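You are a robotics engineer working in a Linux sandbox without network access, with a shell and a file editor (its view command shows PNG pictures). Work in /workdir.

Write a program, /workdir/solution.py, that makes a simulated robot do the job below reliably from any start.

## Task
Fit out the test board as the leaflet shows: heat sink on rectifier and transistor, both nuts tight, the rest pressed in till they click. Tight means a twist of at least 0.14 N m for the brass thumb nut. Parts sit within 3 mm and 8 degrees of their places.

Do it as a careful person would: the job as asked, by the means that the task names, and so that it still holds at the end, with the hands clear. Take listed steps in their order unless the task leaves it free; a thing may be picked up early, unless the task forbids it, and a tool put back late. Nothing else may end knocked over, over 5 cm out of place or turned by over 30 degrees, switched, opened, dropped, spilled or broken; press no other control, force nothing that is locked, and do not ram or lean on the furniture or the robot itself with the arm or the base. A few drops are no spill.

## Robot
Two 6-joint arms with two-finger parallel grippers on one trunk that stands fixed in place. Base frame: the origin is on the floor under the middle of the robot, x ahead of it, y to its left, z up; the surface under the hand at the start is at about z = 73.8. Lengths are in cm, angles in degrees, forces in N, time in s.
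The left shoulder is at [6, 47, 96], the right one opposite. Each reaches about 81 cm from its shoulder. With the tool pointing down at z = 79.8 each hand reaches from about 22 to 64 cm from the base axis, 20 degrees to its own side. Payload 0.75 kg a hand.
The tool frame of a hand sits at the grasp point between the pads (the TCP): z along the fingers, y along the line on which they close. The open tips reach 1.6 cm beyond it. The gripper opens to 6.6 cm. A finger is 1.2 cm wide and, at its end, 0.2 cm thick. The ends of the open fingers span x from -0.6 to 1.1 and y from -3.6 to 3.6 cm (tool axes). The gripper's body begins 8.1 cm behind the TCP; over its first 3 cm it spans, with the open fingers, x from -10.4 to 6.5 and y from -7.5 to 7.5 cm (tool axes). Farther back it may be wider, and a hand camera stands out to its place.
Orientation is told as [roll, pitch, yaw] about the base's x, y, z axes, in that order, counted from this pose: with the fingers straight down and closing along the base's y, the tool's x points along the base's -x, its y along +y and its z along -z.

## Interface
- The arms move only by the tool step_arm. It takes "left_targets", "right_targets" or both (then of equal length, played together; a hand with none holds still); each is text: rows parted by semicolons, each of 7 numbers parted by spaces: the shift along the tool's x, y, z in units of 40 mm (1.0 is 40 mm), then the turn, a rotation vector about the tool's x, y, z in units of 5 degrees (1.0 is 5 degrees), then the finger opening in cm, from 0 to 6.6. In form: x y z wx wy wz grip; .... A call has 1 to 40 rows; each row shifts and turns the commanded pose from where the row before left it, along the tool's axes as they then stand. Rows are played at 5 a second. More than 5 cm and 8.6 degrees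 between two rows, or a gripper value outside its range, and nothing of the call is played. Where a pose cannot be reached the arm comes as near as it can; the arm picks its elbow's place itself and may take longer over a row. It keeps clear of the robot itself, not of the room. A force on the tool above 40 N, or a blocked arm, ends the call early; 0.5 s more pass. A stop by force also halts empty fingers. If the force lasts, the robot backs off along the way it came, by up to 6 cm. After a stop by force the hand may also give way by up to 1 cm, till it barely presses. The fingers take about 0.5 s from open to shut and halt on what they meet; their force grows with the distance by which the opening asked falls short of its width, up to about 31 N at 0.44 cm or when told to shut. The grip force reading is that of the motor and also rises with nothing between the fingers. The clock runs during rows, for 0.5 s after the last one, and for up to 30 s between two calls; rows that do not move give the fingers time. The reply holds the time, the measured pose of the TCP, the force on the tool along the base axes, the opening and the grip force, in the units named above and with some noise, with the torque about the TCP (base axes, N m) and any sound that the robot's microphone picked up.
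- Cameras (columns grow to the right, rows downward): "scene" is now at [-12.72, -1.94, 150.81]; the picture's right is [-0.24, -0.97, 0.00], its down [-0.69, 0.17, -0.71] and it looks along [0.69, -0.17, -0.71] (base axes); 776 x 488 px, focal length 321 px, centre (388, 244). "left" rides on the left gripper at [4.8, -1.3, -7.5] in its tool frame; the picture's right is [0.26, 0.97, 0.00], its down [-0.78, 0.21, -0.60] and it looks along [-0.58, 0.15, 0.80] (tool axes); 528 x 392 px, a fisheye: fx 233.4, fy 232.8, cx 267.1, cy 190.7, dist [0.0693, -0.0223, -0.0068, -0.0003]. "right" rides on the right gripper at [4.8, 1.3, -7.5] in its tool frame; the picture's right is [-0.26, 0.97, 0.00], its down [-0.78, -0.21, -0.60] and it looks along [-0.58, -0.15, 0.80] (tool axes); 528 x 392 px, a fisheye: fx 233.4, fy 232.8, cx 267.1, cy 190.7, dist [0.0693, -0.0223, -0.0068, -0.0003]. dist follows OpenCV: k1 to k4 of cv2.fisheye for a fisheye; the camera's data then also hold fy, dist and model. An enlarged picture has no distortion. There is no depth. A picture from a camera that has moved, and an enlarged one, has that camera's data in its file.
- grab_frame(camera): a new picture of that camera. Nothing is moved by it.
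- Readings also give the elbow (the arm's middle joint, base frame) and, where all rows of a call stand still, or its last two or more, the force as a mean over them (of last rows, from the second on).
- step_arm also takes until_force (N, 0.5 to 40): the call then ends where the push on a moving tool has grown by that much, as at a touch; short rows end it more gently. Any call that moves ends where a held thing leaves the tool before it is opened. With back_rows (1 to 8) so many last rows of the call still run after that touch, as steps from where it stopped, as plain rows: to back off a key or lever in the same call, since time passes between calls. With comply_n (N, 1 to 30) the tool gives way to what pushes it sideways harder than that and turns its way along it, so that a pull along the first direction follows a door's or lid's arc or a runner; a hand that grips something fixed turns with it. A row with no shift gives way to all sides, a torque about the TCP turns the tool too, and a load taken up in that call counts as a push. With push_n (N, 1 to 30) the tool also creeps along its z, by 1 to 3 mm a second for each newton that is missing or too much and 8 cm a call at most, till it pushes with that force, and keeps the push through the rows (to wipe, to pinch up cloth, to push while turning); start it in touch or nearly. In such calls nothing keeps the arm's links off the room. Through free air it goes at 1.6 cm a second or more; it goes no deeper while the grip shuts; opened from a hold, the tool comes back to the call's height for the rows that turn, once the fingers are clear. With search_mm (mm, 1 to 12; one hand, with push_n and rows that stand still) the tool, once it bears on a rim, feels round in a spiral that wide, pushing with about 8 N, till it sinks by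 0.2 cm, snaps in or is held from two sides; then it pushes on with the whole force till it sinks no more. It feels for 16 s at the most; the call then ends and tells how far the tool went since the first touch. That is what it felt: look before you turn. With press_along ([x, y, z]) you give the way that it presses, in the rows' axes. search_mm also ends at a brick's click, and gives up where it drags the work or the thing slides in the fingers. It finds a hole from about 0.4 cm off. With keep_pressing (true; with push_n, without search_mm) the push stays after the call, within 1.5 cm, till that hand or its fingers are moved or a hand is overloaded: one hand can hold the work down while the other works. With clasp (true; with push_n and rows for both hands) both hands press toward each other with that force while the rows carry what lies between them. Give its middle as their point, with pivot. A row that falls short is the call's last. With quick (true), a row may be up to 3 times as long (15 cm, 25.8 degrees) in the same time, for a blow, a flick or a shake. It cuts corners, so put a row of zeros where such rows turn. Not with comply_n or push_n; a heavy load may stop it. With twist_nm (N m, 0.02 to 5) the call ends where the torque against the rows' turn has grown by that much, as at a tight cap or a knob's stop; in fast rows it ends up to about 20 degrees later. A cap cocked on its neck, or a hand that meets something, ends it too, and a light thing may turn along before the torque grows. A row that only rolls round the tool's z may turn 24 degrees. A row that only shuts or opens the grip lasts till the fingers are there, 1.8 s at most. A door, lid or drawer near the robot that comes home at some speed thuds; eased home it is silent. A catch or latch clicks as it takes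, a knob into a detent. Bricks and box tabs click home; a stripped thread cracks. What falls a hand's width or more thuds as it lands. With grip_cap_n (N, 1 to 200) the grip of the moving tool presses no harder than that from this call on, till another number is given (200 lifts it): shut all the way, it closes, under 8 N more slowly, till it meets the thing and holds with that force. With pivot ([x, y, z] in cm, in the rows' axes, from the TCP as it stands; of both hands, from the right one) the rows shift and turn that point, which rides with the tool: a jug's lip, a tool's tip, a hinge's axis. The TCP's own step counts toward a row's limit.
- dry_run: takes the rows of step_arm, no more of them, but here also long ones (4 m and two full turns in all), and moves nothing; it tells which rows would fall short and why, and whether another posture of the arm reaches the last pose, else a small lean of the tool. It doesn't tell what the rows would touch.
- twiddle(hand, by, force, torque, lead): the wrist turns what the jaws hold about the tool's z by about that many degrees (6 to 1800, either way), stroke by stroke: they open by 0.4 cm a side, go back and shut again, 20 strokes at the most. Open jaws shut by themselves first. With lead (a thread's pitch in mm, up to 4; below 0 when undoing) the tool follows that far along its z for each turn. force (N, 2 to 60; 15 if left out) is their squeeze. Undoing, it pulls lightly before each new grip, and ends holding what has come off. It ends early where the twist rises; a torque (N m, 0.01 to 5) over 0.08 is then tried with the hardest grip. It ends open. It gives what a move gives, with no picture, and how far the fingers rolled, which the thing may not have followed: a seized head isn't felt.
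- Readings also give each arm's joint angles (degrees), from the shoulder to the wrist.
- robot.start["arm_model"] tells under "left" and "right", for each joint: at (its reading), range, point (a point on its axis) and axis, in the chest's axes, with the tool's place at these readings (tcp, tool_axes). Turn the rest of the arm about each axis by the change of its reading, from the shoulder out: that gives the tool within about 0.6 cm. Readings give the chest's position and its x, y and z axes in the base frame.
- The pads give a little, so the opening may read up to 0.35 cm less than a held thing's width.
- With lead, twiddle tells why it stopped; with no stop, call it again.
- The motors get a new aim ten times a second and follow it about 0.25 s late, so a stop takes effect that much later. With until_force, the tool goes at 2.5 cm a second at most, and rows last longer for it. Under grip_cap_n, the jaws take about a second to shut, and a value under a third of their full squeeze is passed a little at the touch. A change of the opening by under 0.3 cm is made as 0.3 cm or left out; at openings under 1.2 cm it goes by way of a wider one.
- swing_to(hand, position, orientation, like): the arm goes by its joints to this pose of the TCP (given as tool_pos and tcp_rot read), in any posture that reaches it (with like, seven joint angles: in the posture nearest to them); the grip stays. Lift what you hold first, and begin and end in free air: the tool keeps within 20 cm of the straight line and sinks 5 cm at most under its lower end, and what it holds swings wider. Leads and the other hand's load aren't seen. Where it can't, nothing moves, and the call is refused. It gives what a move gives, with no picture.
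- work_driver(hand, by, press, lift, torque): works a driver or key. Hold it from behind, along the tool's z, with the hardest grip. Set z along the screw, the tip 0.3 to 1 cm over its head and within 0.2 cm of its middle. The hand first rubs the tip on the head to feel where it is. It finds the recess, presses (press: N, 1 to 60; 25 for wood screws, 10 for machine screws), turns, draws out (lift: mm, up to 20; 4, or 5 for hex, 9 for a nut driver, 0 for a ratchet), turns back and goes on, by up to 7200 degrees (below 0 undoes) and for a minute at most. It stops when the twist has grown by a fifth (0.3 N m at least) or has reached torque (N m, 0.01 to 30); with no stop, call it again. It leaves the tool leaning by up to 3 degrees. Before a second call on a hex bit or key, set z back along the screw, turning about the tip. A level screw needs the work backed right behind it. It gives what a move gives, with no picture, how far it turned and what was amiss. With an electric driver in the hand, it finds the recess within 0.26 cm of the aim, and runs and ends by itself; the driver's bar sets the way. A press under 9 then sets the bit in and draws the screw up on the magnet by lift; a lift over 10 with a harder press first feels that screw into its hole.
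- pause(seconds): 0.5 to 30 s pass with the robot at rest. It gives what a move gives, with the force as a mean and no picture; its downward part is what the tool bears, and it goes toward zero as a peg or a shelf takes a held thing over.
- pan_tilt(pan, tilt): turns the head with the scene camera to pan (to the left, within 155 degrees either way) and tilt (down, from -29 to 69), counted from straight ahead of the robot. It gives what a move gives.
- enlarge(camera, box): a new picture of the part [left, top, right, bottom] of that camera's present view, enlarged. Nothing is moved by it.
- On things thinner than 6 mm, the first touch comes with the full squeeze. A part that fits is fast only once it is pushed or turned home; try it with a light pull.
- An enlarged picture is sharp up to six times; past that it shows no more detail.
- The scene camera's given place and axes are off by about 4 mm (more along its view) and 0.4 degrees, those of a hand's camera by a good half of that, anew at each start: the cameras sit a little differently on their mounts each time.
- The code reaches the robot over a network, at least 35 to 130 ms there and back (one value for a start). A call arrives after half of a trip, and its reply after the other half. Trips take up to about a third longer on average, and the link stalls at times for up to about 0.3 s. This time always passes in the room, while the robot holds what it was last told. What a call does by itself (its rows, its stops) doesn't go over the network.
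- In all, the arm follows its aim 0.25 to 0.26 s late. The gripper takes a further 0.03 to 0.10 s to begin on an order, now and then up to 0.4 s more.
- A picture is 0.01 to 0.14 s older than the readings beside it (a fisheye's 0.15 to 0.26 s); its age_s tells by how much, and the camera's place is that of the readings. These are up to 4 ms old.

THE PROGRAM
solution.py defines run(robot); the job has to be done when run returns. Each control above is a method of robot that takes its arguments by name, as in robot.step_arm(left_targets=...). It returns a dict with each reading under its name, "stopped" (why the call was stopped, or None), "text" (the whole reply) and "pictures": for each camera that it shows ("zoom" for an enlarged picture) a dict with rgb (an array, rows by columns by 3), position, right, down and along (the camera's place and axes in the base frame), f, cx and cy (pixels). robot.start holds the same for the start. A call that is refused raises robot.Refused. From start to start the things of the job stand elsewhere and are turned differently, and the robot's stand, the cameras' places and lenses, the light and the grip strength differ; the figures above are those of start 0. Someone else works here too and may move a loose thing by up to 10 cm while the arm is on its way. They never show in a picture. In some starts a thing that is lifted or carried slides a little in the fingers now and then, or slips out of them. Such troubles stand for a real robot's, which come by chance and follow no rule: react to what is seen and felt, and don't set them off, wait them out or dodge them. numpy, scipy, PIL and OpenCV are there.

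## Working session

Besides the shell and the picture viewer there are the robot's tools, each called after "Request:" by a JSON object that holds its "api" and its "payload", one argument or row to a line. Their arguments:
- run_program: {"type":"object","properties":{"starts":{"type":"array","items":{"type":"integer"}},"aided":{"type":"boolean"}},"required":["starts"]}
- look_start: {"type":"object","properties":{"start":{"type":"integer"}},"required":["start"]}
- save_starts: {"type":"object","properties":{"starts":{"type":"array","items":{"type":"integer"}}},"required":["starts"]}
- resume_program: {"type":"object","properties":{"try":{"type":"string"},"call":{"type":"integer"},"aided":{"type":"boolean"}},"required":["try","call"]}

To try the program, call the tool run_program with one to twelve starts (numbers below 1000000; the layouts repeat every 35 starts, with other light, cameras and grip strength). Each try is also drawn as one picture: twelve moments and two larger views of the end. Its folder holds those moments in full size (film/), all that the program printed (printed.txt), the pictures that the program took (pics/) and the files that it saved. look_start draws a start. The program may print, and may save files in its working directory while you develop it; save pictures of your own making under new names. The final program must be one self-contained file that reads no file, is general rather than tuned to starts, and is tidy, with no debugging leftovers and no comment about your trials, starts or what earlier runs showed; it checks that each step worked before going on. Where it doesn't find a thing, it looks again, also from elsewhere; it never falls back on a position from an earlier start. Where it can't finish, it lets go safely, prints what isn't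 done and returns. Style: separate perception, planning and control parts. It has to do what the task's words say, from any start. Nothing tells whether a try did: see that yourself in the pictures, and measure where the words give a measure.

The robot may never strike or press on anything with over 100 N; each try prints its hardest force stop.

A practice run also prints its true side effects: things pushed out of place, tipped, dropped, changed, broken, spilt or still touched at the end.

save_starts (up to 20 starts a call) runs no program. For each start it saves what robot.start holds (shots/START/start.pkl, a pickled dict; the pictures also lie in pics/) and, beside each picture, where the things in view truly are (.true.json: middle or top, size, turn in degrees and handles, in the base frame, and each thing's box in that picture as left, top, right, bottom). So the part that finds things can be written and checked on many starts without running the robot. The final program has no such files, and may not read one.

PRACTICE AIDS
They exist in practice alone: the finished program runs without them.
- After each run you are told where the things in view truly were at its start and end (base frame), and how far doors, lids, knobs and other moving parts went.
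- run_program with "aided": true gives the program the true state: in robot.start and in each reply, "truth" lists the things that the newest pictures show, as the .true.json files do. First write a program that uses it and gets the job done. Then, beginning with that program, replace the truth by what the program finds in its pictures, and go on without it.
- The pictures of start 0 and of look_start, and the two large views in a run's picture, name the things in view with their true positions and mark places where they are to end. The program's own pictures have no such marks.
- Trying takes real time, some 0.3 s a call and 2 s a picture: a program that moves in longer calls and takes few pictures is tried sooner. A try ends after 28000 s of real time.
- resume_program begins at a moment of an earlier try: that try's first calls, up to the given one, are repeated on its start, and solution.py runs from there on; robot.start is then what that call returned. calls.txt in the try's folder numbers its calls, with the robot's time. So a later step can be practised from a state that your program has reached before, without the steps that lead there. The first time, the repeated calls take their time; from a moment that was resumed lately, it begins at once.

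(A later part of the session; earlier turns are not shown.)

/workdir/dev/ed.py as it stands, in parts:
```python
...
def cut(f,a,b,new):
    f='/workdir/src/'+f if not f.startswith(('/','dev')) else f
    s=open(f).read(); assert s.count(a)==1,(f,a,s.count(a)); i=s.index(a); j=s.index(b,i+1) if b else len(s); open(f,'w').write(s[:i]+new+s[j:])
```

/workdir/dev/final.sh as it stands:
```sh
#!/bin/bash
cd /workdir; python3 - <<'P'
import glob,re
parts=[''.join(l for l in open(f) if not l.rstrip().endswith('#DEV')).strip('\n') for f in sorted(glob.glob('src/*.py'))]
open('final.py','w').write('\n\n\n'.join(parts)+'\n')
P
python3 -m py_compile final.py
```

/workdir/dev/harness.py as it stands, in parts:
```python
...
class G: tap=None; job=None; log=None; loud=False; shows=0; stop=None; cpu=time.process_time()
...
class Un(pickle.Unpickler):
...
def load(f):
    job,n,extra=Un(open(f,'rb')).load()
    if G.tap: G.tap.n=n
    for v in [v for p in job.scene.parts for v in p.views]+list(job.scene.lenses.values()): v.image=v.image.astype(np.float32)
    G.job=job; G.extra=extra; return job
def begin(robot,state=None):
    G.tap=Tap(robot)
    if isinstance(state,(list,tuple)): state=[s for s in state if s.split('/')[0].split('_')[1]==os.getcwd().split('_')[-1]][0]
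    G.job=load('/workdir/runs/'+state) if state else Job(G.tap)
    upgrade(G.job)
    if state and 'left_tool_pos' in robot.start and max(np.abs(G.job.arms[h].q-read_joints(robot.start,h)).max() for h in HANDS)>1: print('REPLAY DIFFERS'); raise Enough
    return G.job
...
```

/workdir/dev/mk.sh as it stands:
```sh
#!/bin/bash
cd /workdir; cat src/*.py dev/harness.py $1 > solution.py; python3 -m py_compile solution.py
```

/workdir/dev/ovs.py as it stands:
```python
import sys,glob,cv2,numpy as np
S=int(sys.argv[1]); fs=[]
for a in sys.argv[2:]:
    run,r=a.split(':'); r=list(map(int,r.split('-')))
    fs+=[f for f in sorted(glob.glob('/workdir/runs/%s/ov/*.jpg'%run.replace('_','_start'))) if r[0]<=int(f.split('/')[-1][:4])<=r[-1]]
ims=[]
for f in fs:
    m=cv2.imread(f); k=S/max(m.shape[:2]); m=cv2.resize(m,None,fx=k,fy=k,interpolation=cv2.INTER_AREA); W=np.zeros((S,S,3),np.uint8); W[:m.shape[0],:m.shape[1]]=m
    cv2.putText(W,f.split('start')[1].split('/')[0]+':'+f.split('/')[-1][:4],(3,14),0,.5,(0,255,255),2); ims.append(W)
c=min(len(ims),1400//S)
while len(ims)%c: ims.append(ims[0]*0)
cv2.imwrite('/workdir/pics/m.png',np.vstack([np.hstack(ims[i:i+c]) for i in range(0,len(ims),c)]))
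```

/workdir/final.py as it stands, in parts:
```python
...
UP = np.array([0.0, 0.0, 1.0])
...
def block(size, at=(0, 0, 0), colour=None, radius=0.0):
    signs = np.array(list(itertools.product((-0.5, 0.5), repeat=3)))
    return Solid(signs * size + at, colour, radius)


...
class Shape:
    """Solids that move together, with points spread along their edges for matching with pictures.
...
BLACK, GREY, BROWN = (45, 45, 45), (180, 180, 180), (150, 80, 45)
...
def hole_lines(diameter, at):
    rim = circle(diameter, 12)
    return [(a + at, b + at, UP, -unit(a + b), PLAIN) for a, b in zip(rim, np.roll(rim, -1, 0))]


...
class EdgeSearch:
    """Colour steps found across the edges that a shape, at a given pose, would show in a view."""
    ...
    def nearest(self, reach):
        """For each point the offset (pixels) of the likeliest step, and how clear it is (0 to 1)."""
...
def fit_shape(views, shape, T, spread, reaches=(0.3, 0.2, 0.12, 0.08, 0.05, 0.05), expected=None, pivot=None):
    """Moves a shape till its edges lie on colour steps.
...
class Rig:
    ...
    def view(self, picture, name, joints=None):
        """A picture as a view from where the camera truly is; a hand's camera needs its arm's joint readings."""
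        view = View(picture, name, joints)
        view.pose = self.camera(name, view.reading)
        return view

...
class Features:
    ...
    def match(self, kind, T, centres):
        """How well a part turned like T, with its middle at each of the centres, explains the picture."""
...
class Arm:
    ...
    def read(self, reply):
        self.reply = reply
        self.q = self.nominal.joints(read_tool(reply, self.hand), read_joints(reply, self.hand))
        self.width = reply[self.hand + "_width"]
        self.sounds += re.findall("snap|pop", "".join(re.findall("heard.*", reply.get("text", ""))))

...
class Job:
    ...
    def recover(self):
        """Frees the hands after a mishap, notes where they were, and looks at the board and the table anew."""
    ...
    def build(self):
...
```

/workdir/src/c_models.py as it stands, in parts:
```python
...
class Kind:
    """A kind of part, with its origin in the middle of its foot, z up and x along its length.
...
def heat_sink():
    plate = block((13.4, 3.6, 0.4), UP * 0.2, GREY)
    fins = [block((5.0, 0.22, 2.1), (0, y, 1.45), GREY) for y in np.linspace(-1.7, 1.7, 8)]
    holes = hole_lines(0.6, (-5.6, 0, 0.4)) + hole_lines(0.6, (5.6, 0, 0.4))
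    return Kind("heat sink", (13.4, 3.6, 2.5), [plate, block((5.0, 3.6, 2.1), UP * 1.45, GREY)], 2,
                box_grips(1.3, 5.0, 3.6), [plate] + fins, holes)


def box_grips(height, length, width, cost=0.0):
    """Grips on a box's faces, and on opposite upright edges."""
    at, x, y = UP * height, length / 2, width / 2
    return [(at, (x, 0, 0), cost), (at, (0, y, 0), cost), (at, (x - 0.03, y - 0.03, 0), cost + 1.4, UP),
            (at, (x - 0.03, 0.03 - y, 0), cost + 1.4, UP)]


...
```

```bash
cd /workdir && cat > dev/x4.py <<'E'
def run(robot):
    G.max_mishaps=5
    try:
        job=begin(robot,'050_start505/cp131.pkl'); G.stop=lambda job:sum(bool(p.place) for p in job.scene.parts)>=4
        job.recover(); job.build()
    except Enough as e: print('end',e)
E
bash dev/mk.sh dev/x4.py
```

```text
(no output)
```

Request:
{"api": "resume_program", "payload": {
  "try": "050_start505",
  "call": 131,
  "aided": true
}}

```text
start 505: the program ran to its end; ended at 839 s after 207 calls; force stops 0; side effects: none; picture: runs/051_start505/film.png
truly, at the start (base frame, cm): bridge rectifier middle [52.6, -17.5, 74.4], turned 84.0 degrees; power transistor middle [41.6, 25.8, 74.4], turned -107.0 degrees; long heat sink middle [44.0, 3.5, 75.0], turned -69.0 degrees; choke coil middle [60.7, -14.1, 74.7], turned 158.0 degrees; black box capacitor middle [44.5, -9.1, 74.6], turned 21.0 degrees; black box capacitor middle [57.4, 13.7, 74.6], turned 14.0 degrees; grey box capacitor middle [59.7, -25.5, 74.9], turned 34.0 degrees; small transformer middle [45.3, -13.9, 75.1], turned 92.0 degrees; yellow box capacitor middle [50.8, 14.6, 74.4], turned 83.0 degrees; plug-in relay middle [48.6, -23.6, 74.8], turned -62.0 degrees; blue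 can capacitor middle [45.8, 20.4, 74.6], turned -39.0 degrees; blue can capacitor middle [42.0, -18.8, 74.6], turned 35.0 degrees; purple can capacitor middle [41.0, 21.4, 74.4], turned -168.0 degrees; fuse carrier middle [43.1, -38.8, 74.3], turned 154.0 degrees; control card middle [53.4, -43.1, 73.9], turned 160.0 degrees; round buzzer middle [54.1, -30.6, 74.5], turned -135.0 degrees
truly, at the end (base frame, cm): bridge rectifier middle [64.3, 5.6, 76.2], turned 90.0 degrees; power transistor middle [64.3, 1.2, 76.2], turned -90.0 degrees; long heat sink middle [64.2, 3.3, 78.0], turned -90.0 degrees; choke coil middle [60.7, -14.1, 74.7], turned 158.0 degrees; black box capacitor middle [44.5, -9.1, 74.6], turned 21.0 degrees; black box capacitor middle [57.4, 13.7, 74.6], turned 14.0 degrees; grey box capacitor middle [59.7, -25.5, 74.9], turned 34.0 degrees; small transformer middle [45.3, -13.9, 75.1], turned 92.0 degrees; yellow box capacitor middle [50.8, 14.6, 74.4], turned 83.0 degrees; plug-in relay middle [48.6, -23.6, 74.8], turned -62.0 degrees; blue can capacitor middle [45.8, 20.4, 74.6], turned -39.0 degrees; blue can capacitor middle [42.0, -18.8, 74.6], turned 35.0 degrees; purple can capacitor middle [41.0, 21.4, 74.4], turned -168.0 degrees; fuse carrier middle [43.1, -38.8, 74.3], turned 154.0 degrees; control card middle [53.4, -43.1, 73.9], turned 160.0 degrees; round buzzer middle [54.1, -30.6, 74.5], turned -135.0 degrees
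Trouble: the heat sink has turned in the fingers
Trouble: the heat sink has turned in the fingers
Trouble: the heat sink has turned in the fingers
end
```

```bash
cd /workdir; grep -v -E "board (left|right|scene|part)| seen |flat|in place|survey" runs/051_start505/log.txt | cut -c1-160 | head -70
```

```text
134 in hand [ 0.00  0.02  0.01 -0.07  0.04 -0.05] sup 0.88 len 70.2
136 in hand [ 0.02 -0.01  0.00  0.07  0.27 -0.10] sup 0.78 len 70.7
137 put down [ 0.00 -0.09  0.06]
141 examine heat sink merit 0.56 sup 0.81 sure 9.0 [ 0.02  0.05 -0.07] back 0.00 
152 plan heat sink left final cost 5.6 w 6.1 lean 50 50 room 17 6
154 examine heat sink merit 0.68 sup 0.86 sure 9.0 [ 0.20 -0.24 -0.05] back 0.85 
155 arrive [-0.12  0.07 -0.07] [-0.09  0.26 -0.19]
156 width 8.0 6.29 6.08 7.9
157 width 200.0 6.22 6.08 31.9
159 in hand [-0.13  0.05  0.06  0.28 -0.68  0.52] sup 0.65 len 108.8
161 in hand [-0.16  0.06  0.07  0.25 -1.00  0.40] sup 0.59 len 110.6
162 on board heat sink [-0.02 -0.02  0.00 -0.02 -0.35 -1.05] sd [0.01 0.02 0.01] sup 0.61 len 132.8 true [-0.20  0.30  1.89] yaw -89 tilt 1
163  rim [0.26 0.37] -> [ 0.06 -0.18] z -0.02 true [0.10 0.30 1.39] yaw -88 tilt 1
164  peck [0.00 0.00] -> [-0.05 -0.08] drop 0.11 [-0.26 -0.03  0.06] true [-0.30  0.10  1.39] yaw -88 tilt 1
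165   on [-0.01 -0.14] drop 0.24 true [-0.20  0.00  1.19] yaw -88 tilt 3
166  peck [-0.08  0.08] -> [-0.17 -0.06] drop 0.17 [-0.07 -0.29 -0.09] true [-0.30  0.00  1.19] yaw -86 tilt 3
167   on [-0.22 -0.15] drop 0.28 true [-0.40  0.00  1.09] yaw -86 tilt 4
168  peck [ 0.12 -0.04] -> [-0.17 -0.17] drop 0.30 [ 0.09 -0.14 -0.17] true [-0.30 -0.10  1.09] yaw -86 tilt 4
169  sink 2.5 [ 0.34 -0.15  1.02 -0.50 -1.20 -0.03] [] true [-0.10 -0.20  1.09] yaw -87 tilt 6
172 in hand [-0.05  0.03 -0.12 -0.91  5.24 -0.09] sup 0.82 len 100.5
172 would collide or not reach
172 MISHAP the heat sink has turned in the fingers ['advance', 'bring', 'lay', 'set_in', 'feel_way_in', 'carry']
172 CHECKPOINT clock 432 cpu 20 ['trans', 'recti']
175 in hand [ 0.00  0.00 -0.00 -0.23 -0.01 -0.10] sup 0.80 len 100.2
177 in hand [0.00 0.02 0.01 0.12 0.08 0.09] sup 0.87 len 100.8
178 put down [ 0.02 -0.06  0.03]
182 examine heat sink merit 0.59 sup 0.80 sure 9.0 [-0.04  0.38 -0.13] back 0.00 
193 plan heat sink left final cost 6.6 w 6.1 lean 50 50 room 22 6
195 examine heat sink merit 0.69 sup 0.85 sure 9.0 [ 0.13 -0.34 -0.13] back 0.86 
195 plan heat sink left final cost 6.6 w 6.1 lean 51 50 room 20 6
197 examine heat sink merit 0.68 sup 0.85 sure 9.0 [0.02 0.03 0.03] back 0.90 
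199 arrive [-0.06 -0.08  0.02] [-0.11  0.15 -0.01]
200 width 8.0 6.29 6.08 8.4
201 width 200.0 6.22 6.08 31.9
203 in hand [-0.09  0.02 -0.03 -0.02 -0.91  0.56] sup 0.60 len 114.4
205 in hand [-0.10  0.01 -0.02  0.11 -0.90  0.63] sup 0.59 len 111.9
206 on board heat sink [-0.00  0.02 -0.00 -0.25 -0.37 -1.27] sd [0.01 0.02 0.01] sup 0.64 len 130.2 true [-0.20  0.10  1.89] yaw -90 tilt 2
207  rim [0.26 0.37] -> [ 0.16 -0.15] z -0.08 true [0.20 0.30 1.39] yaw -88 tilt 1
208  peck [0.00 0.00] -> [ 0.03 -0.02] drop 0.07 [-0.01 -0.30 -0.05] true [-0.20  0.10  1.39] yaw -88 tilt 1
209   on [ 0.02 -0.07] drop 0.19 true [-0.20  0.00  1.19] yaw -88 tilt 3
210  peck [-0.16  0.08] -> [-0.23 -0.03] drop 0.19 [-0.03 -0.20  0.05] true [-0.40  0.00  1.19] yaw -86 tilt 3
211   on [-0.17 -0.13] drop 0.23 true [-0.30 -0.10  1.19] yaw -86 tilt 4
212  peck [ 0.20 -0.08] -> [ 0.35 -0.13] drop -0.14 [-0.71 -0.31  0.31] true [ 0.20 -0.10  1.49] yaw -86 tilt 2
213   on [ 0.27 -0.21] drop -0.02 true [ 0.10 -0.20  1.39] yaw -85 tilt 0
214  peck [-0.12  0.12] -> [-0.07  0.13] drop -0.01 [-0.50 -0.23  0.28] true [-0.20  0.20  1.39] yaw -85 tilt 1
215   on [0.04 0.02] drop -0.00 true [-0.10  0.00  1.39] yaw -85 tilt 1
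216  peck [ 0.16 -0.08] -> [ 0.18 -0.13] drop -0.02 [-0.30 -0.35  0.12] true [ 0.00 -0.10  1.39] yaw -85 tilt 1
217   on [ 0.19 -0.25] drop 0.01 true [ 0.10 -0.20  1.39] yaw -85 tilt 1
218  peck [-0.24  0.12] -> [-0.15  0.21] drop 0.01 [-0.25 -0.63  0.19] true [-0.30  0.20  1.39] yaw -85 tilt 1
219   on [-0.01  0.10] drop 0.02 true [-0.20  0.10  1.39] yaw -85 tilt 1
221 in hand [-0.22  0.06  0.15  0.07 -3.50  0.23] sup 0.68 len 136.5
222 on board heat sink [-0.01  0.04 -0.03 -0.14  0.21  0.18] sd [0.01 0.02 0.01] sup 0.68 len 155.7 true [0.00 0.00 1.79] yaw -87 tilt 1
223  rim [0.26 0.37] -> [ 0.15 -0.15] z -0.04 true [0.10 0.30 1.49] yaw -87 tilt 1
224  peck [0.04 0.00] -> [ 0.03 -0.04] drop 0.18 [-0.03 -0.30  0.21] true [-0.30  0.10  1.29] yaw -87 tilt 1
225   on [-0.00 -0.15] drop 0.52 true [-0.30 -0.10  0.99] yaw -87 tilt 8
226  sink 2.5 [ 0.34 -0.23  0.62 -0.21 -1.18 -0.44] [] true [ 0.00 -0.30  0.69] yaw -87 tilt 12
229 in hand [ 0.17 -0.03 -0.28 -0.09 11.77 -0.34] sup 0.90 len 70.7
229 would collide or not reach
229 MISHAP the heat sink has turned in the fingers ['advance', 'bring', 'lay', 'set_in', 'feel_way_in', 'carry']
229 CHECKPOINT clock 578 cpu 45 ['trans', 'recti']
232 in hand [ 0.02 -0.01 -0.03  0.02  0.14 -0.06] sup 0.86 len 70.5
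234 in hand [ 0.04 -0.01 -0.04  0.06  0.32 -0.09] sup 0.81 len 71.3
235 put down [ 0.23 -0.08  0.08]
239 examine heat sink merit 0.57 sup 0.83 sure 9.0 [ 0.11  0.16 -0.08] back 0.00 
250 plan heat sink left final cost 7.6 w 6.1 lean 50 50 room 18 6
252 examine heat sink merit 0.68 sup 0.84 sure 9.0 [ 0.05 -0.19 -0.14] back 0.77 
254 arrive [-0.03 -0.02 -0.02] [0.04 0.17 0.17]
255 width 8.0 6.29 6.08 6.7
256 width 200.0 6.22 6.08 31.4
258 in hand [-0.13  0.06  0.09  0.29 -0.30  0.61] sup 0.60 len 107.6
```

```bash
cd /workdir && for d in runs/04[57]_* runs/05[01]_*; do awk -v d=${d#runs/} '/plan heat sink.*final/{p=$0; f=1; next} /plan /{f=0} f&&/width 200/{split(p,a," "); w=$4" "$5} f&&/on board/{match($0,/sup [0-9.]+/); s=substr($0,RSTART,RLENGTH); match($0,/true.*/); t=substr($0,RSTART,RLENGTH); print d, a[5], "lean",a[13], "w",w, s, t; f=0}' $d/log.txt; done | sort -k7,7 | cut -c1-110; python3 dev/ovs.py 640 051_505:161-162
```

```text
045_start399 left lean 15 w 3.51 3.6 sup 0.82 true [0.20 0.20 1.89] yaw -90 tilt 1
047_start460 left lean 15 w 3.52 3.6 sup 0.83 true [ 0.00 -0.20  1.79] yaw 90 tilt 1
047_start473 left lean 0 w 3.52 3.6 sup 0.82 true [ 0.10 -0.10  2.29] yaw 90 tilt 1
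050_start495 left lean 15 w 3.53 3.6 sup 0.85 true [-0.20  0.10  1.59] yaw 90 tilt 1
045_start392 left lean 0 w 5.15 5.0 sup 0.82 true [-0.10  0.10  1.99] yaw 90 tilt 1
045_start398 left lean 35 w 5.12 5.0 sup 0.86 true [-0.20  0.00  1.79] yaw -90 tilt 0
045_start404 left lean 0 w 5.13 5.0 sup 0.79 true [-0.20  0.20  2.19] yaw 90 tilt 0
045_start421 left lean 40 w 5.13 5.0 sup 0.90 true [0.00 0.00 2.09] yaw -90 tilt 0
045_start426 left lean 30 w 5.13 5.0 sup 0.87 true [ 0.00 -0.10  2.19] yaw -90 tilt 0
045_start429 left lean 45 w 5.11 5.0 sup 0.94 true [-0.30 -0.10  1.89] yaw -90 tilt 1
045_start436 left lean 0 w 5.12 5.0 sup 0.73 true [-0.10  0.00  1.69] yaw -90 tilt 0
047_start455 left lean 35 w 5.12 5.0 sup 0.86 true [-0.20 -0.10  1.79] yaw -90 tilt 0
047_start458 left lean 15 w 5.11 5.0 sup 0.83 true [-0.10 -0.20  1.89] yaw -90 tilt 1
047_start459 left lean 25 w 5.12 5.0 sup 0.91 true [-0.30 -0.20  2.09] yaw -90 tilt 1
047_start464 left lean 45 w 5.13 5.0 sup 0.93 true [-0.10 -0.10  1.79] yaw -90 tilt 1
047_start465 right lean 20 w 5.11 5.0 sup 0.92 true [-0.10 -0.10  1.69] yaw 90 tilt 0
047_start466 left lean 10 w 5.11 5.0 sup 0.90 true [0.10 0.10 1.99] yaw 90 tilt 1
047_start467 left lean 35 w 5.12 5.0 sup 0.86 true [-0.20  0.00  1.89] yaw -90 tilt 0
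047_start472 left lean 5 w 5.12 5.0 sup 0.87 true [ 0.10 -0.20  1.99] yaw -90 tilt 0
047_start474 left lean 0 w 5.11 5.0 sup 0.81 true [-0.10  0.00  2.09] yaw 89 tilt 0
050_start458 left lean 15 w 5.11 5.0 sup 0.87 true [0.10 0.00 1.79] yaw 90 tilt 1
050_start459 left lean 25 w 5.12 5.0 sup 0.90 true [-0.40 -0.20  1.89] yaw -90 tilt 0
050_start474 left lean 0 w 5.11 5.0 sup 0.75 true [ 0.10 -0.20  1.99] yaw 90 tilt 0
050_start490 left lean 35 w 5.13 5.0 sup 0.89 true [ 0.00 -0.00  2.09] yaw -90 tilt 1
050_start493 left lean 15 w 5.15 5.0 sup 0.88 true [-0.20  0.10  1.89] yaw -90 tilt 1
050_start499 left lean 45 w 5.12 5.0 sup 0.91 true [-0.10 -0.00  1.39] yaw -90 tilt 1
050_start503 left lean 35 w 5.13 5.0 sup 0.86 true [0.20 0.10 1.89] yaw -90 tilt 1
050_start507 left lean 5 w 5.11 5.0 sup 0.85 true [-0.10  0.00  2.09] yaw -90 tilt 0
045_start400 left lean 50 w 6.22 6.08 sup 0.74 true [-0.30  0.10  1.79] yaw -90 tilt 1
045_start400 left lean 50 w 6.22 6.08 sup 0.80 true [-0.20  0.10  1.79] yaw -88 tilt 3
045_start422 left lean 45 w 6.21 6.08 sup 0.92 true [ 0.00 -0.10  1.79] yaw -90 tilt 1
045_start428 right lean 50 w 6.21 6.08 sup 0.70 true [ 0.00 -0.10  2.19] yaw -90 tilt 1
045_start435 left lean 50 w 6.2 6.08 sup 0.80 true [0.20 0.00 2.09] yaw -90 tilt 0
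047_start457 left lean 45 w 6.2 6.08 sup 0.88 true [0.10 0.10 1.99] yaw -90 tilt 0
047_start457 left lean 50 w 6.2 6.08 sup 0.64 true [0.00 0.00 1.79] yaw -90 tilt 1
050_start492 left lean 45 w 6.21 6.08 sup 0.89 true [0.00 0.10 1.79] yaw -90 tilt 1
050_start498 right lean 50 w 6.21 6.08 sup 0.66 true [0.00 0.00 1.89] yaw -90 tilt 0
050_start505 left lean 50 w 6.22 6.08 sup 0.70 true [0.00 0.10 1.79] yaw -90 tilt 1
051_start505 left lean 50 w 6.22 6.08 sup 0.58 true [-0.40  0.50  1.59] yaw -90 tilt 2
051_start505 left lean 50 w 6.22 6.08 sup 0.61 true [-0.20  0.30  1.89] yaw -89 tilt 1
051_start505 left lean 50 w 6.22 6.08 sup 0.64 true [-0.20  0.10  1.89] yaw -90 tilt 2
051_start505 left lean 50 w 6.22 6.08 sup 0.91 true [0.00 0.10 1.79] yaw -90 tilt 1
```

View /workdir/pics/m.png

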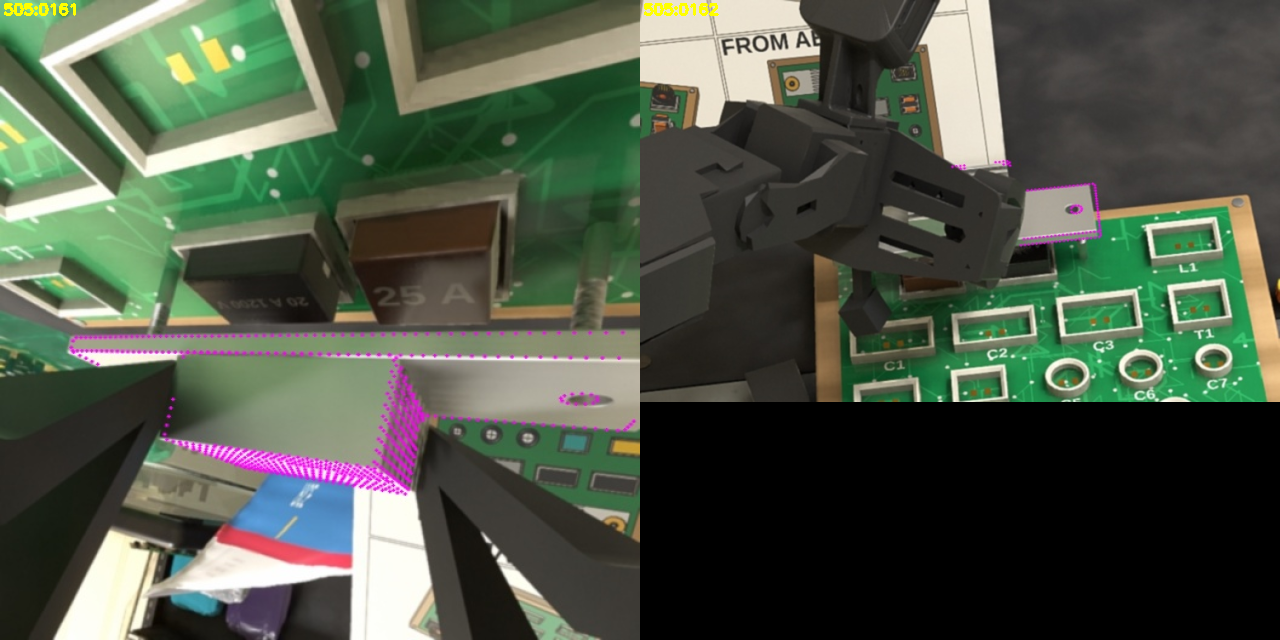

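```bash
cd /workdir && sed -n '/^def fit_shape/,/^class\|^def [a-z]/p' src/d_view.py | head -70; grep -n "class Fit" -A12 src/d_view.py; sed -n '/    def see_held/,/    def see_over_board/p' src/g_scene.py; sed -n '/^def found_in_hand/,/^def \|^class /p' src/g_find.py
```

```text
def fit_shape(views, shape, T, spread, reaches=(0.3, 0.2, 0.12, 0.08, 0.05, 0.05), expected=None, pivot=None):
    """Moves a shape till its edges lie on colour steps.

    spread holds the six standard deviations (cm, degrees) by which the pose may differ from the
    expected one, turning about a pivot; reaches are the widths searched, round by round.
    """
    expected = T if expected is None else expected
    at_pivot = np.eye(6)
    if pivot is not None:
        at_pivot[:3, 3:] = np.radians(np.cross(np.eye(3), pivot - expected[:3, 3])).T
    prior = at_pivot.T @ np.diag(1.0 / np.asarray(spread, float) ** 2) @ at_pivot
    result = Fit(T, prior)
    for reach in reaches:
        found = []
        for view in views:
            search = EdgeSearch(view, shape, T, reach)
            offset, clear = search.nearest(reach)
            found.append((search, search.pixels + offset[:, None] * search.normals, clear))
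        lengths = np.concatenate([search.lengths for search, _, _ in found])
        if lengths.sum() < 0.5:
            return Fit(T, prior)
        for _ in range(3):
            information, pull, hits = np.zeros((6, 6)), np.zeros(6), []
            for search, targets, clear in found:
                world = apply(T, search.points)
                pixels = search.view.project(world)
                miss = ((targets - pixels) * search.normals).sum(1) / search.scale
                slope = np.column_stack([((search.view.project(world + 0.01 * axis) - pixels) * search.normals).sum(1)
                                         for axis in np.eye(3)]) / (0.01 * search.scale[:, None])
                rows = np.hstack([slope, np.radians(np.cross(world - T[:3, 3], slope))])
                noise = np.hypot(np.maximum(0.012, 0.35 / search.scale), search.blur)
                trust = clear * search.lengths / (1 + (miss / np.maximum(reach / 3, 1.5 * noise)) ** 2) ** 2
                information += rows.T @ (rows * (trust / noise ** 2)[:, None])
                pull += rows.T @ (trust / noise ** 2 * miss)
                hits.append(clear * (np.abs(miss) < np.maximum(0.045, 3 * noise)))
            T = nudged(T, np.linalg.solve(information + prior, pull + prior @ difference(expected, T)))
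        crossing = lengths * np.concatenate([search.crosswise() for search, _, _ in found]) + 1e-9
        result = Fit(T, prior, information, lengths.sum(), *(np.average(np.concatenate(hits), weights=weights)
                                                             for weights in (lengths, crossing)))
    return result

146:class Fit:
147-    """A pose fitted to pictures.
148-
149-    support is the share of the visible edge length that was found, cross_support that across the edges' main direction.
150-    """
151-
152-    def __init__(self, T, prior, information=np.zeros((6, 6)), length=0.0, support=0.0, cross_support=0.0):
153-        self.pose, self.information, self.length = T, information, length
154-        self.support, self.cross_support = support, cross_support
155-        self.covariance = np.linalg.inv(prior + 0.3 * information)
156-
157-
158-def fit_shape(views, shape, T, spread, reaches=(0.3, 0.2, 0.12, 0.08, 0.05, 0.05), expected=None, pivot=None):
    def see_held(self, hold):
        """Corrects how a part sits in a hand from that hand's camera, and returns the view."""
        arm, part = hold.arm, hold.part
        view = self.look(arm.hand, part.centre - UP, max(part.kind.span + 3.0, 9.0))
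        fit = found_in_hand(view.within(arm.tool), part.kind, hold.first_grip)
        change = difference(fit.pose, hold.first_grip)
        note("in hand", change, "sup %.2f len %.1f" % (fit.support, fit.length), show=(view, part.kind, arm.tool @ fit.pose))  #DEV
        if fit.support > 0.35:
            hold.grip = fit.pose
            if norm(change[:3]) > 0.3 or norm(change[3:]) > 3:
                hold.first_grip = fit.pose
        hold.follow()
        return view

    def see_over_board(self, hold):
def found_in_hand(view, kind, grip):
    """The fit of a held part, searched around the pose it had; the view and the poses are told in the tool's frame."""
    def fitted(start, slide, pitch):
        return fit_shape([view], kind.with_lid, start, (slide, 0.06, slide, 0.4, pitch, 0.8),
                         (0.2, 0.12, 0.08, 0.05, 0.05), pivot=TIP)

    def merit(fit):
        change = np.r_[apply(fit.pose @ inverse(grip), TIP) - TIP, difference(fit.pose, grip)[4] / 10]
        return fit.length * (fit.support - 0.6) - (0.2 + fit.length / 25) * math.log1p((change @ change) / 0.25 ** 2)

    fits = [fitted(grip, 0.1, 0.7)]
    if fits[0].support > 0.93:
        return fits[0]
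    centre = apply(grip, kind.middle)
    features, across = Features(view, centre, 1.0), unit(np.cross(np.eye(3)[1], centre - view.eye))
    for start in turned(grip, TIP, np.eye(3)[1], (0, -5, 5, -11, 11, -18, 18, -26, 26, -36, 36)):
        for start, _ in best_matches(features, kind, [start], np.arange(-0.9, 0.91, 0.03)[:, None] * across, 2, 0.15):
            fits.append(fitted(start, 0.15, 2.0))
    return max(fits, key=merit)
```

```bash
cd /workdir && cat > dev/t8.py <<'E'
exec(open('/workdir/dev/lib.py').read())
import re,random
os.chdir('/tmp'); note=lambda *a,**k:None
V=[]
for d in sorted(glob.glob('/workdir/runs/050_*')+glob.glob('/workdir/runs/047_*')+glob.glob('/workdir/runs/045_*')):
    ns=[int(l.split()[0]) for l in open(d+'/log.txt') if ' examine heat sink' in l]
    on=[int(l.split()[0]) for l in open(d+'/log.txt') if ' on board heat sink' in l]
    if ns and len(V)<60:
        (part,view,_,_),_=Un(open(d+'/dump/exam%04d.pkl'%ns[1 if len(ns)>1 else 0],'rb')).load(); view.image=view.image.astype(np.float32)
        if part.kind.name=='heat sink': V.append((view,part.pose))
    if on and os.path.exists(d+'/dump/hand%04d.pkl'%(on[0]-1)):
        (view,kind,grip,tool),_=Un(open(d+'/dump/hand%04d.pkl'%(on[0]-1),'rb')).load(); view.image=view.image.astype(np.float32); V.append((view,grip))
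V=V[::2]+V[1::4]; print(len(V))
def shape(p):
    plate=block((p['L'],p['W'],p['T']),UP*p['T']/2,GREY); h=p['H']-p['T']
    fins=[block((p['F'],p['t'],h),(0,y,p['T']+h/2),GREY) for y in np.linspace(-p['y'],p['y'],p['n'])]
    return Shape([plate]+fins,hole_lines(p['d'],(-p['x'],0,p['T']))+hole_lines(p['d'],(p['x'],0,p['T'])),0.2)
base=dict(L=13.4,W=3.6,T=0.4,H=2.5,F=5.2,t=0.22,y=1.7,n=8,d=0.6,x=5.6)
S=shape(base); V=[(v,fit_shape([v],S,T,(.3,.3,.3,2,2,3)).pose) for v,T in V]
def score(p):
    S=shape(p); f=[fit_shape([v],S,T,(.2,.2,.2,1,1,1),(0.12,0.08,0.05)) for v,T in V]
    return np.mean([x.support for x in f])
print('base %.3f'%score(base))
for k,vals in dict(F=(5.0,5.1,5.3),L=(13.2,13.3,13.5,13.6),t=(.16,.19,.26),y=(1.66,1.73),H=(2.4,2.6),T=(.35,.45),d=(.55,.7,.8),x=(5.5,5.7)).items():
    print(k,*['%g:%.3f'%(v,score({**base,k:v})) for v in vals],flush=True)
E
OMP_NUM_THREADS=1 timeout 560 python3 dev/t8.py
```

```text
50
base 0.776
F 5:0.767 5.1:0.777 5.3:0.762
L 13.2:0.761 13.3:0.771 13.5:0.782 13.6:0.776
t 0.16:0.744 0.19:0.775 0.26:0.714
y 1.66:0.766 1.73:0.767
H 2.4:0.786 2.6:0.759
T 0.35:0.764 0.45:0.787
d 0.55:0.774 0.7:0.777 0.8:0.768
x 5.5:0.772 5.7:0.774
```

```bash
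cd /workdir && python3 - <<'E'
s=open('dev/t8.py').read()
s=s[:s.index('def score')]+'''def one(v,S,T):
    T=fit_shape([v],S,T,(.2,.2,.2,1,1,1),(0.1,0.06,0.05)).pose
    e=EdgeSearch(v,S,T,0.08); off,clear=e.nearest(0.08)
    return np.average(clear*np.exp(-(off/e.scale/0.035)**2),weights=e.lengths)
def score(p):
    S=shape(p); return np.mean([one(v,S,T) for v,T in V])
base.update(L=13.5,T=0.44,H=2.44,t=0.2,d=.65,F=5.16)
best=score(base); print('base %.4f'%best)
t0=time.time()
for scale in (1,1,.5,.5):
    for k,st in dict(F=.05,L=.06,W=.04,T=.03,H=.04,t=.02,y=.02,d=.06,x=.06).items():
        for sg in (1,-1):
            moved=False
            while time.time()-t0<500:
                p={**base,k:round(base[k]+sg*st*scale,3)}; s=score(p)
                if s<=best: break
                base,best,moved=p,s,True
            if moved: break
    print('%.4f'%best,base,flush=True)
'''
open('dev/t9.py','w').write(s)
E
OMP_NUM_THREADS=1 timeout 570 python3 dev/t9.py; grep -h -A12 '"long heat sink"' shots/0/pics/000_scene.true.json | tr -d '\n ' | cut -c1-400
```

```text
50
base 0.6679
0.6810 {'L': 13.38, 'W': 3.56, 'T': 0.44, 'H': 2.48, 'F': 5.16, 't': 0.2, 'y': 1.7, 'n': 8, 'd': 0.65, 'x': 5.6}
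0.6817 {'L': 13.44, 'W': 3.6, 'T': 0.44, 'H': 2.48, 'F': 5.16, 't': 0.2, 'y': 1.7, 'n': 8, 'd': 0.65, 'x': 5.6}
0.6828 {'L': 13.44, 'W': 3.6, 'T': 0.44, 'H': 2.5, 'F': 5.16, 't': 0.2, 'y': 1.7, 'n': 8, 'd': 0.68, 'x': 5.63}
0.6828 {'L': 13.44, 'W': 3.6, 'T': 0.44, 'H': 2.5, 'F': 5.16, 't': 0.2, 'y': 1.7, 'n': 8, 'd': 0.68, 'x': 5.63}
{"time_s":0.0,"things":[{"name":"bridgerectifier","centre":[44.8,-14.9,74.4],"size":[2.8,2.8,1.2],"yaw":29.0,"tilt":0,"foot_top_z":[73.8,75.0],"box":[378,279,391,292]},{"name":"powertransistor","centre":[54.3,32.8,74.4],"size":[3.6,2.4,1.2],"yaw":-159.0,"tilt":0,"foot_top_z":[73.8,75.0],"box":[214,284,227,298]},{"name":"longheatsink","centre":[40.2,7.7,75.0],"size":[13.4,3.6,2.5],"yaw":-81.0,"tilt
```

```bash
cd /workdir && cat > /tmp/e1.py <<'E'
exec(open('/workdir/dev/ed.py').read())
cut('c_models.py','    plate = block((13.4','def box_grips','''    plate = block((13.4, 3.6, 0.44), UP * 0.22, GREY)
    fins = [block((5.2, 0.2, 2.06), (0, y, 1.47), GREY) for y in np.linspace(-1.7, 1.7, 8)]
    holes = hole_lines(0.68, (-5.6, 0, 0.44)) + hole_lines(0.68, (5.6, 0, 0.44))
    return Kind("heat sink", (13.4, 3.6, 2.5), [plate, block((5.2, 3.6, 2.06), UP * 1.47, GREY)], 2,
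                box_grips(1.3, 5.2, 3.6), [plate] + fins, holes)


''')
E
python3 /tmp/e1.py; python3 - <<'E'
import glob,re,collections,numpy as np
S=collections.defaultdict(list)
for d in glob.glob('/workdir/runs/04[57]_*')+glob.glob('/workdir/runs/050_*'):
    for l in open(d+'/log.txt'):
        m=re.match(r'\d+ plan ([a-z ]+) (left|right)',l)
        if m: k=m[1]
        m=re.match(r'\d+ width 200.0 (\S+) (\S+)',l)
        if m: S[k,float(m[2])].append(float(m[1])-float(m[2]))
for k,v in sorted(S.items()): print(k,len(v),'%.2f +- %.2f'%(np.median(v),np.std(v)),end='; ')
E
OMP_NUM_THREADS=1 timeout 400 python3 dev/r5.py 15 8 2 | grep -E "^[0-9]|heat"
```

```text
('black capacitor', 1.6) 6 -0.12 +- 0.00; ('black capacitor', 2.6) 4 -0.11 +- 0.01; ('black capacitor', 3.6) 98 -0.12 +- 0.01; ('blue can', 1.6) 78 -0.14 +- 0.01; ('blue can', 2.6) 1 -0.12 +- 0.00; ('buzzer', 1.5) 34 -0.15 +- 0.01; ('choke', 3.0) 57 -0.12 +- 0.01; ('choke', 3.27) 5 -0.11 +- 0.01; ('control card', 4.4) 65 -0.09 +- 0.02; ('fuse carrier', 1.2) 4 -0.11 +- 0.00; ('fuse carrier', 1.8) 1 -0.12 +- 0.00; ('fuse carrier', 3.0) 61 -0.11 +- 0.01; ('grey capacitor', 2.2) 1 -0.09 +- 0.00; ('grey capacitor', 3.6) 52 -0.11 +- 0.01; ('heat sink', 3.6) 4 -0.08 +- 0.01; ('heat sink', 5.0) 26 0.12 +- 0.01; ('heat sink', 6.08) 10 0.13 +- 0.01; ('nut', 2.1) 76 -0.14 +- 0.02; ('purple can', 1.25) 50 -0.13 +- 0.01; ('rectifier', 2.8) 67 -0.11 +- 0.01; ('rectifier', 3.87) 2 -0.06 +- 0.00; ('relay', 1.7) 18 -0.10 +- 0.01; ('relay', 2.1) 26 -0.12 +- 0.01; ('relay', 2.62) 1 -0.05 +- 0.00; ('transformer', 2.2) 7 -0.21 +- 0.03; ('transformer', 2.4) 31 -0.12 +- 0.01; ('transistor', 2.4) 8 -0.12 +- 0.01; ('transistor', 3.6) 23 -0.12 +- 0.01; ('transistor', 4.24) 11 -0.05 +- 0.01; ('yellow capacitor', 2.1) 3 -0.11 +- 0.00;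 ('yellow capacitor', 2.6) 41 -0.11 +- 0.01; 15 [58.30  0.20 75.56]
   heat sink 0.0+0.4s left final cost 4.6 w 6.2 lean 50 50 room 22 7
8 [58.30 -4.80 75.56]
   heat sink 0.0+0.8s right stage cost 6.6 w 5.2 lean 0 0 room 12 16 | right final cost 5.1 w 6.2 lean 50 50 room 18 4
2 [58.30  0.20 75.56]
   heat sink 0.0+0.3s left final cost 4.6 w 6.2 lean 50 50 room 10 7
```

```bash
cd /workdir && sed -i 's/>=4/>=3/' dev/x4.py && bash dev/mk.sh dev/x4.py
```

```text
(no output)
```

Request:
{"api": "resume_program", "payload": {
  "try": "050_start505",
  "call": 131,
  "aided": true
}}

```text
start 505: the program ran to its end; ended at 436 s after 44 calls; force stops 0; side effects: none; picture: runs/052_start505/film.png
truly, at the start (base frame, cm): bridge rectifier middle [52.6, -17.5, 74.4], turned 84.0 degrees; power transistor middle [41.6, 25.8, 74.4], turned -107.0 degrees; long heat sink middle [44.0, 3.5, 75.0], turned -69.0 degrees; choke coil middle [60.7, -14.1, 74.7], turned 158.0 degrees; black box capacitor middle [44.5, -9.1, 74.6], turned 21.0 degrees; black box capacitor middle [57.4, 13.7, 74.6], turned 14.0 degrees; grey box capacitor middle [59.7, -25.5, 74.9], turned 34.0 degrees; small transformer middle [45.3, -13.9, 75.1], turned 92.0 degrees; yellow box capacitor middle [50.8, 14.6, 74.4], turned 83.0 degrees; plug-in relay middle [48.6, -23.6, 74.8], turned -62.0 degrees; blue can capacitor middle [45.8, 20.4, 74.6], turned -39.0 degrees; blue can capacitor middle [42.0, -18.8, 74.6], turned 35.0 degrees; purple can capacitor middle [41.0, 21.4, 74.4], turned -168.0 degrees; fuse carrier middle [43.1, -38.8, 74.3], turned 154.0 degrees; control card middle [53.4, -43.1, 73.9], turned 160.0 degrees; round buzzer middle [54.1,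 -30.6, 74.5], turned -135.0 degrees
truly, at the end (base frame, cm): bridge rectifier middle [64.3, 5.6, 76.2], turned 90.0 degrees; power transistor middle [64.3, 1.2, 76.2], turned -90.0 degrees; long heat sink middle [64.2, 3.3, 78.0], turned -90.0 degrees; choke coil middle [60.7, -14.1, 74.7], turned 158.0 degrees; black box capacitor middle [44.5, -9.1, 74.6], turned 21.0 degrees; black box capacitor middle [57.4, 13.7, 74.6], turned 14.0 degrees; grey box capacitor middle [59.7, -25.5, 74.9], turned 34.0 degrees; small transformer middle [45.3, -13.9, 75.1], turned 92.0 degrees; yellow box capacitor middle [50.8, 14.6, 74.4], turned 83.0 degrees; plug-in relay middle [48.6, -23.6, 74.8], turned -62.0 degrees; blue can capacitor middle [45.8, 20.4, 74.6], turned -39.0 degrees; blue can capacitor middle [42.0, -18.8, 74.6], turned 35.0 degrees; purple can capacitor middle [41.0, 21.4, 74.4], turned -168.0 degrees; fuse carrier middle [43.1, -38.8, 74.3], turned 154.0 degrees; control card middle [53.4, -43.1, 73.9], turned 160.0 degrees; round buzzer middle [54.1, -30.6, 74.5], turned -135.0 degrees
end
```

```bash
cd /workdir; grep -v -E "board (left|right|scene|part)| seen |flat|in place|survey" runs/052_start505/log.txt | cut -c1-160 | head -40
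```

```text
134 in hand [ 0.04  0.00 -0.02 -0.57  0.05 -0.41] sup 0.90 len 68.5
136 in hand [ 0.00  0.05  0.14 -0.12  0.09 -0.21] sup 0.87 len 69.3
137 put down [ 0.11 -0.02  0.00]
141 examine heat sink merit 0.58 sup 0.84 sure 9.0 [-0.04 -0.02 -0.05] back 0.00 
152 plan heat sink left final cost 5.6 w 6.2 lean 50 50 room 16 6
154 examine heat sink merit 0.73 sup 0.91 sure 9.0 [-0.04  0.02 -0.02] back 0.82 
157 arrive [-0.14  0.06 -0.03] [ 0.16 -0.03 -0.38]
158 width 8.0 6.29 6.24 7.9
159 width 200.0 6.22 6.24 32.0
161 in hand [-0.09  0.06  0.08 -0.03 -0.31  0.37] sup 0.65 len 116.4
163 in hand [-0.02 -0.01 -0.11  0.04  0.99 -0.06] sup 0.68 len 102.1
164 on board heat sink [ 0.01  0.22 -0.07  1.34 -0.41 -0.14] sd [0.01 0.02 0.01] sup 0.68 len 133.6 true [-0.10  0.10  1.89] yaw -90 tilt 1
165  rim [0.25 0.37] -> [ 0.08 -0.06] z -0.09 true [0.20 0.40 1.39] yaw -90 tilt 1
166  peck [0.00 0.00] -> [ 0.08 -0.03] drop 0.12 [-0.47 -0.02  0.10] true [-0.10  0.10  1.29] yaw -90 tilt 1
167   on [0.07 0.01] drop 0.93 true [-0.10  0.10  0.49] yaw -90 tilt 1
168  sink 2.5 [ 0.07 -0.01 -0.01 -0.01 -0.26 -0.02] [] true [ 0.00  0.10 -0.01] yaw -90 tilt 0
175 CHECKPOINT clock 436 cpu 26 ['recti', 'heat ']
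```

```bash
cd /workdir && bash dev/final.sh && cp final.py solution.py && rm -rf src_053 && cp -r src src_053 && awk 'length>120' solution.py; grep -c "" solution.py; grep -n -E "note\(|truth|#DEV|pickle|open\(" solution.py
```

```text
2788
```

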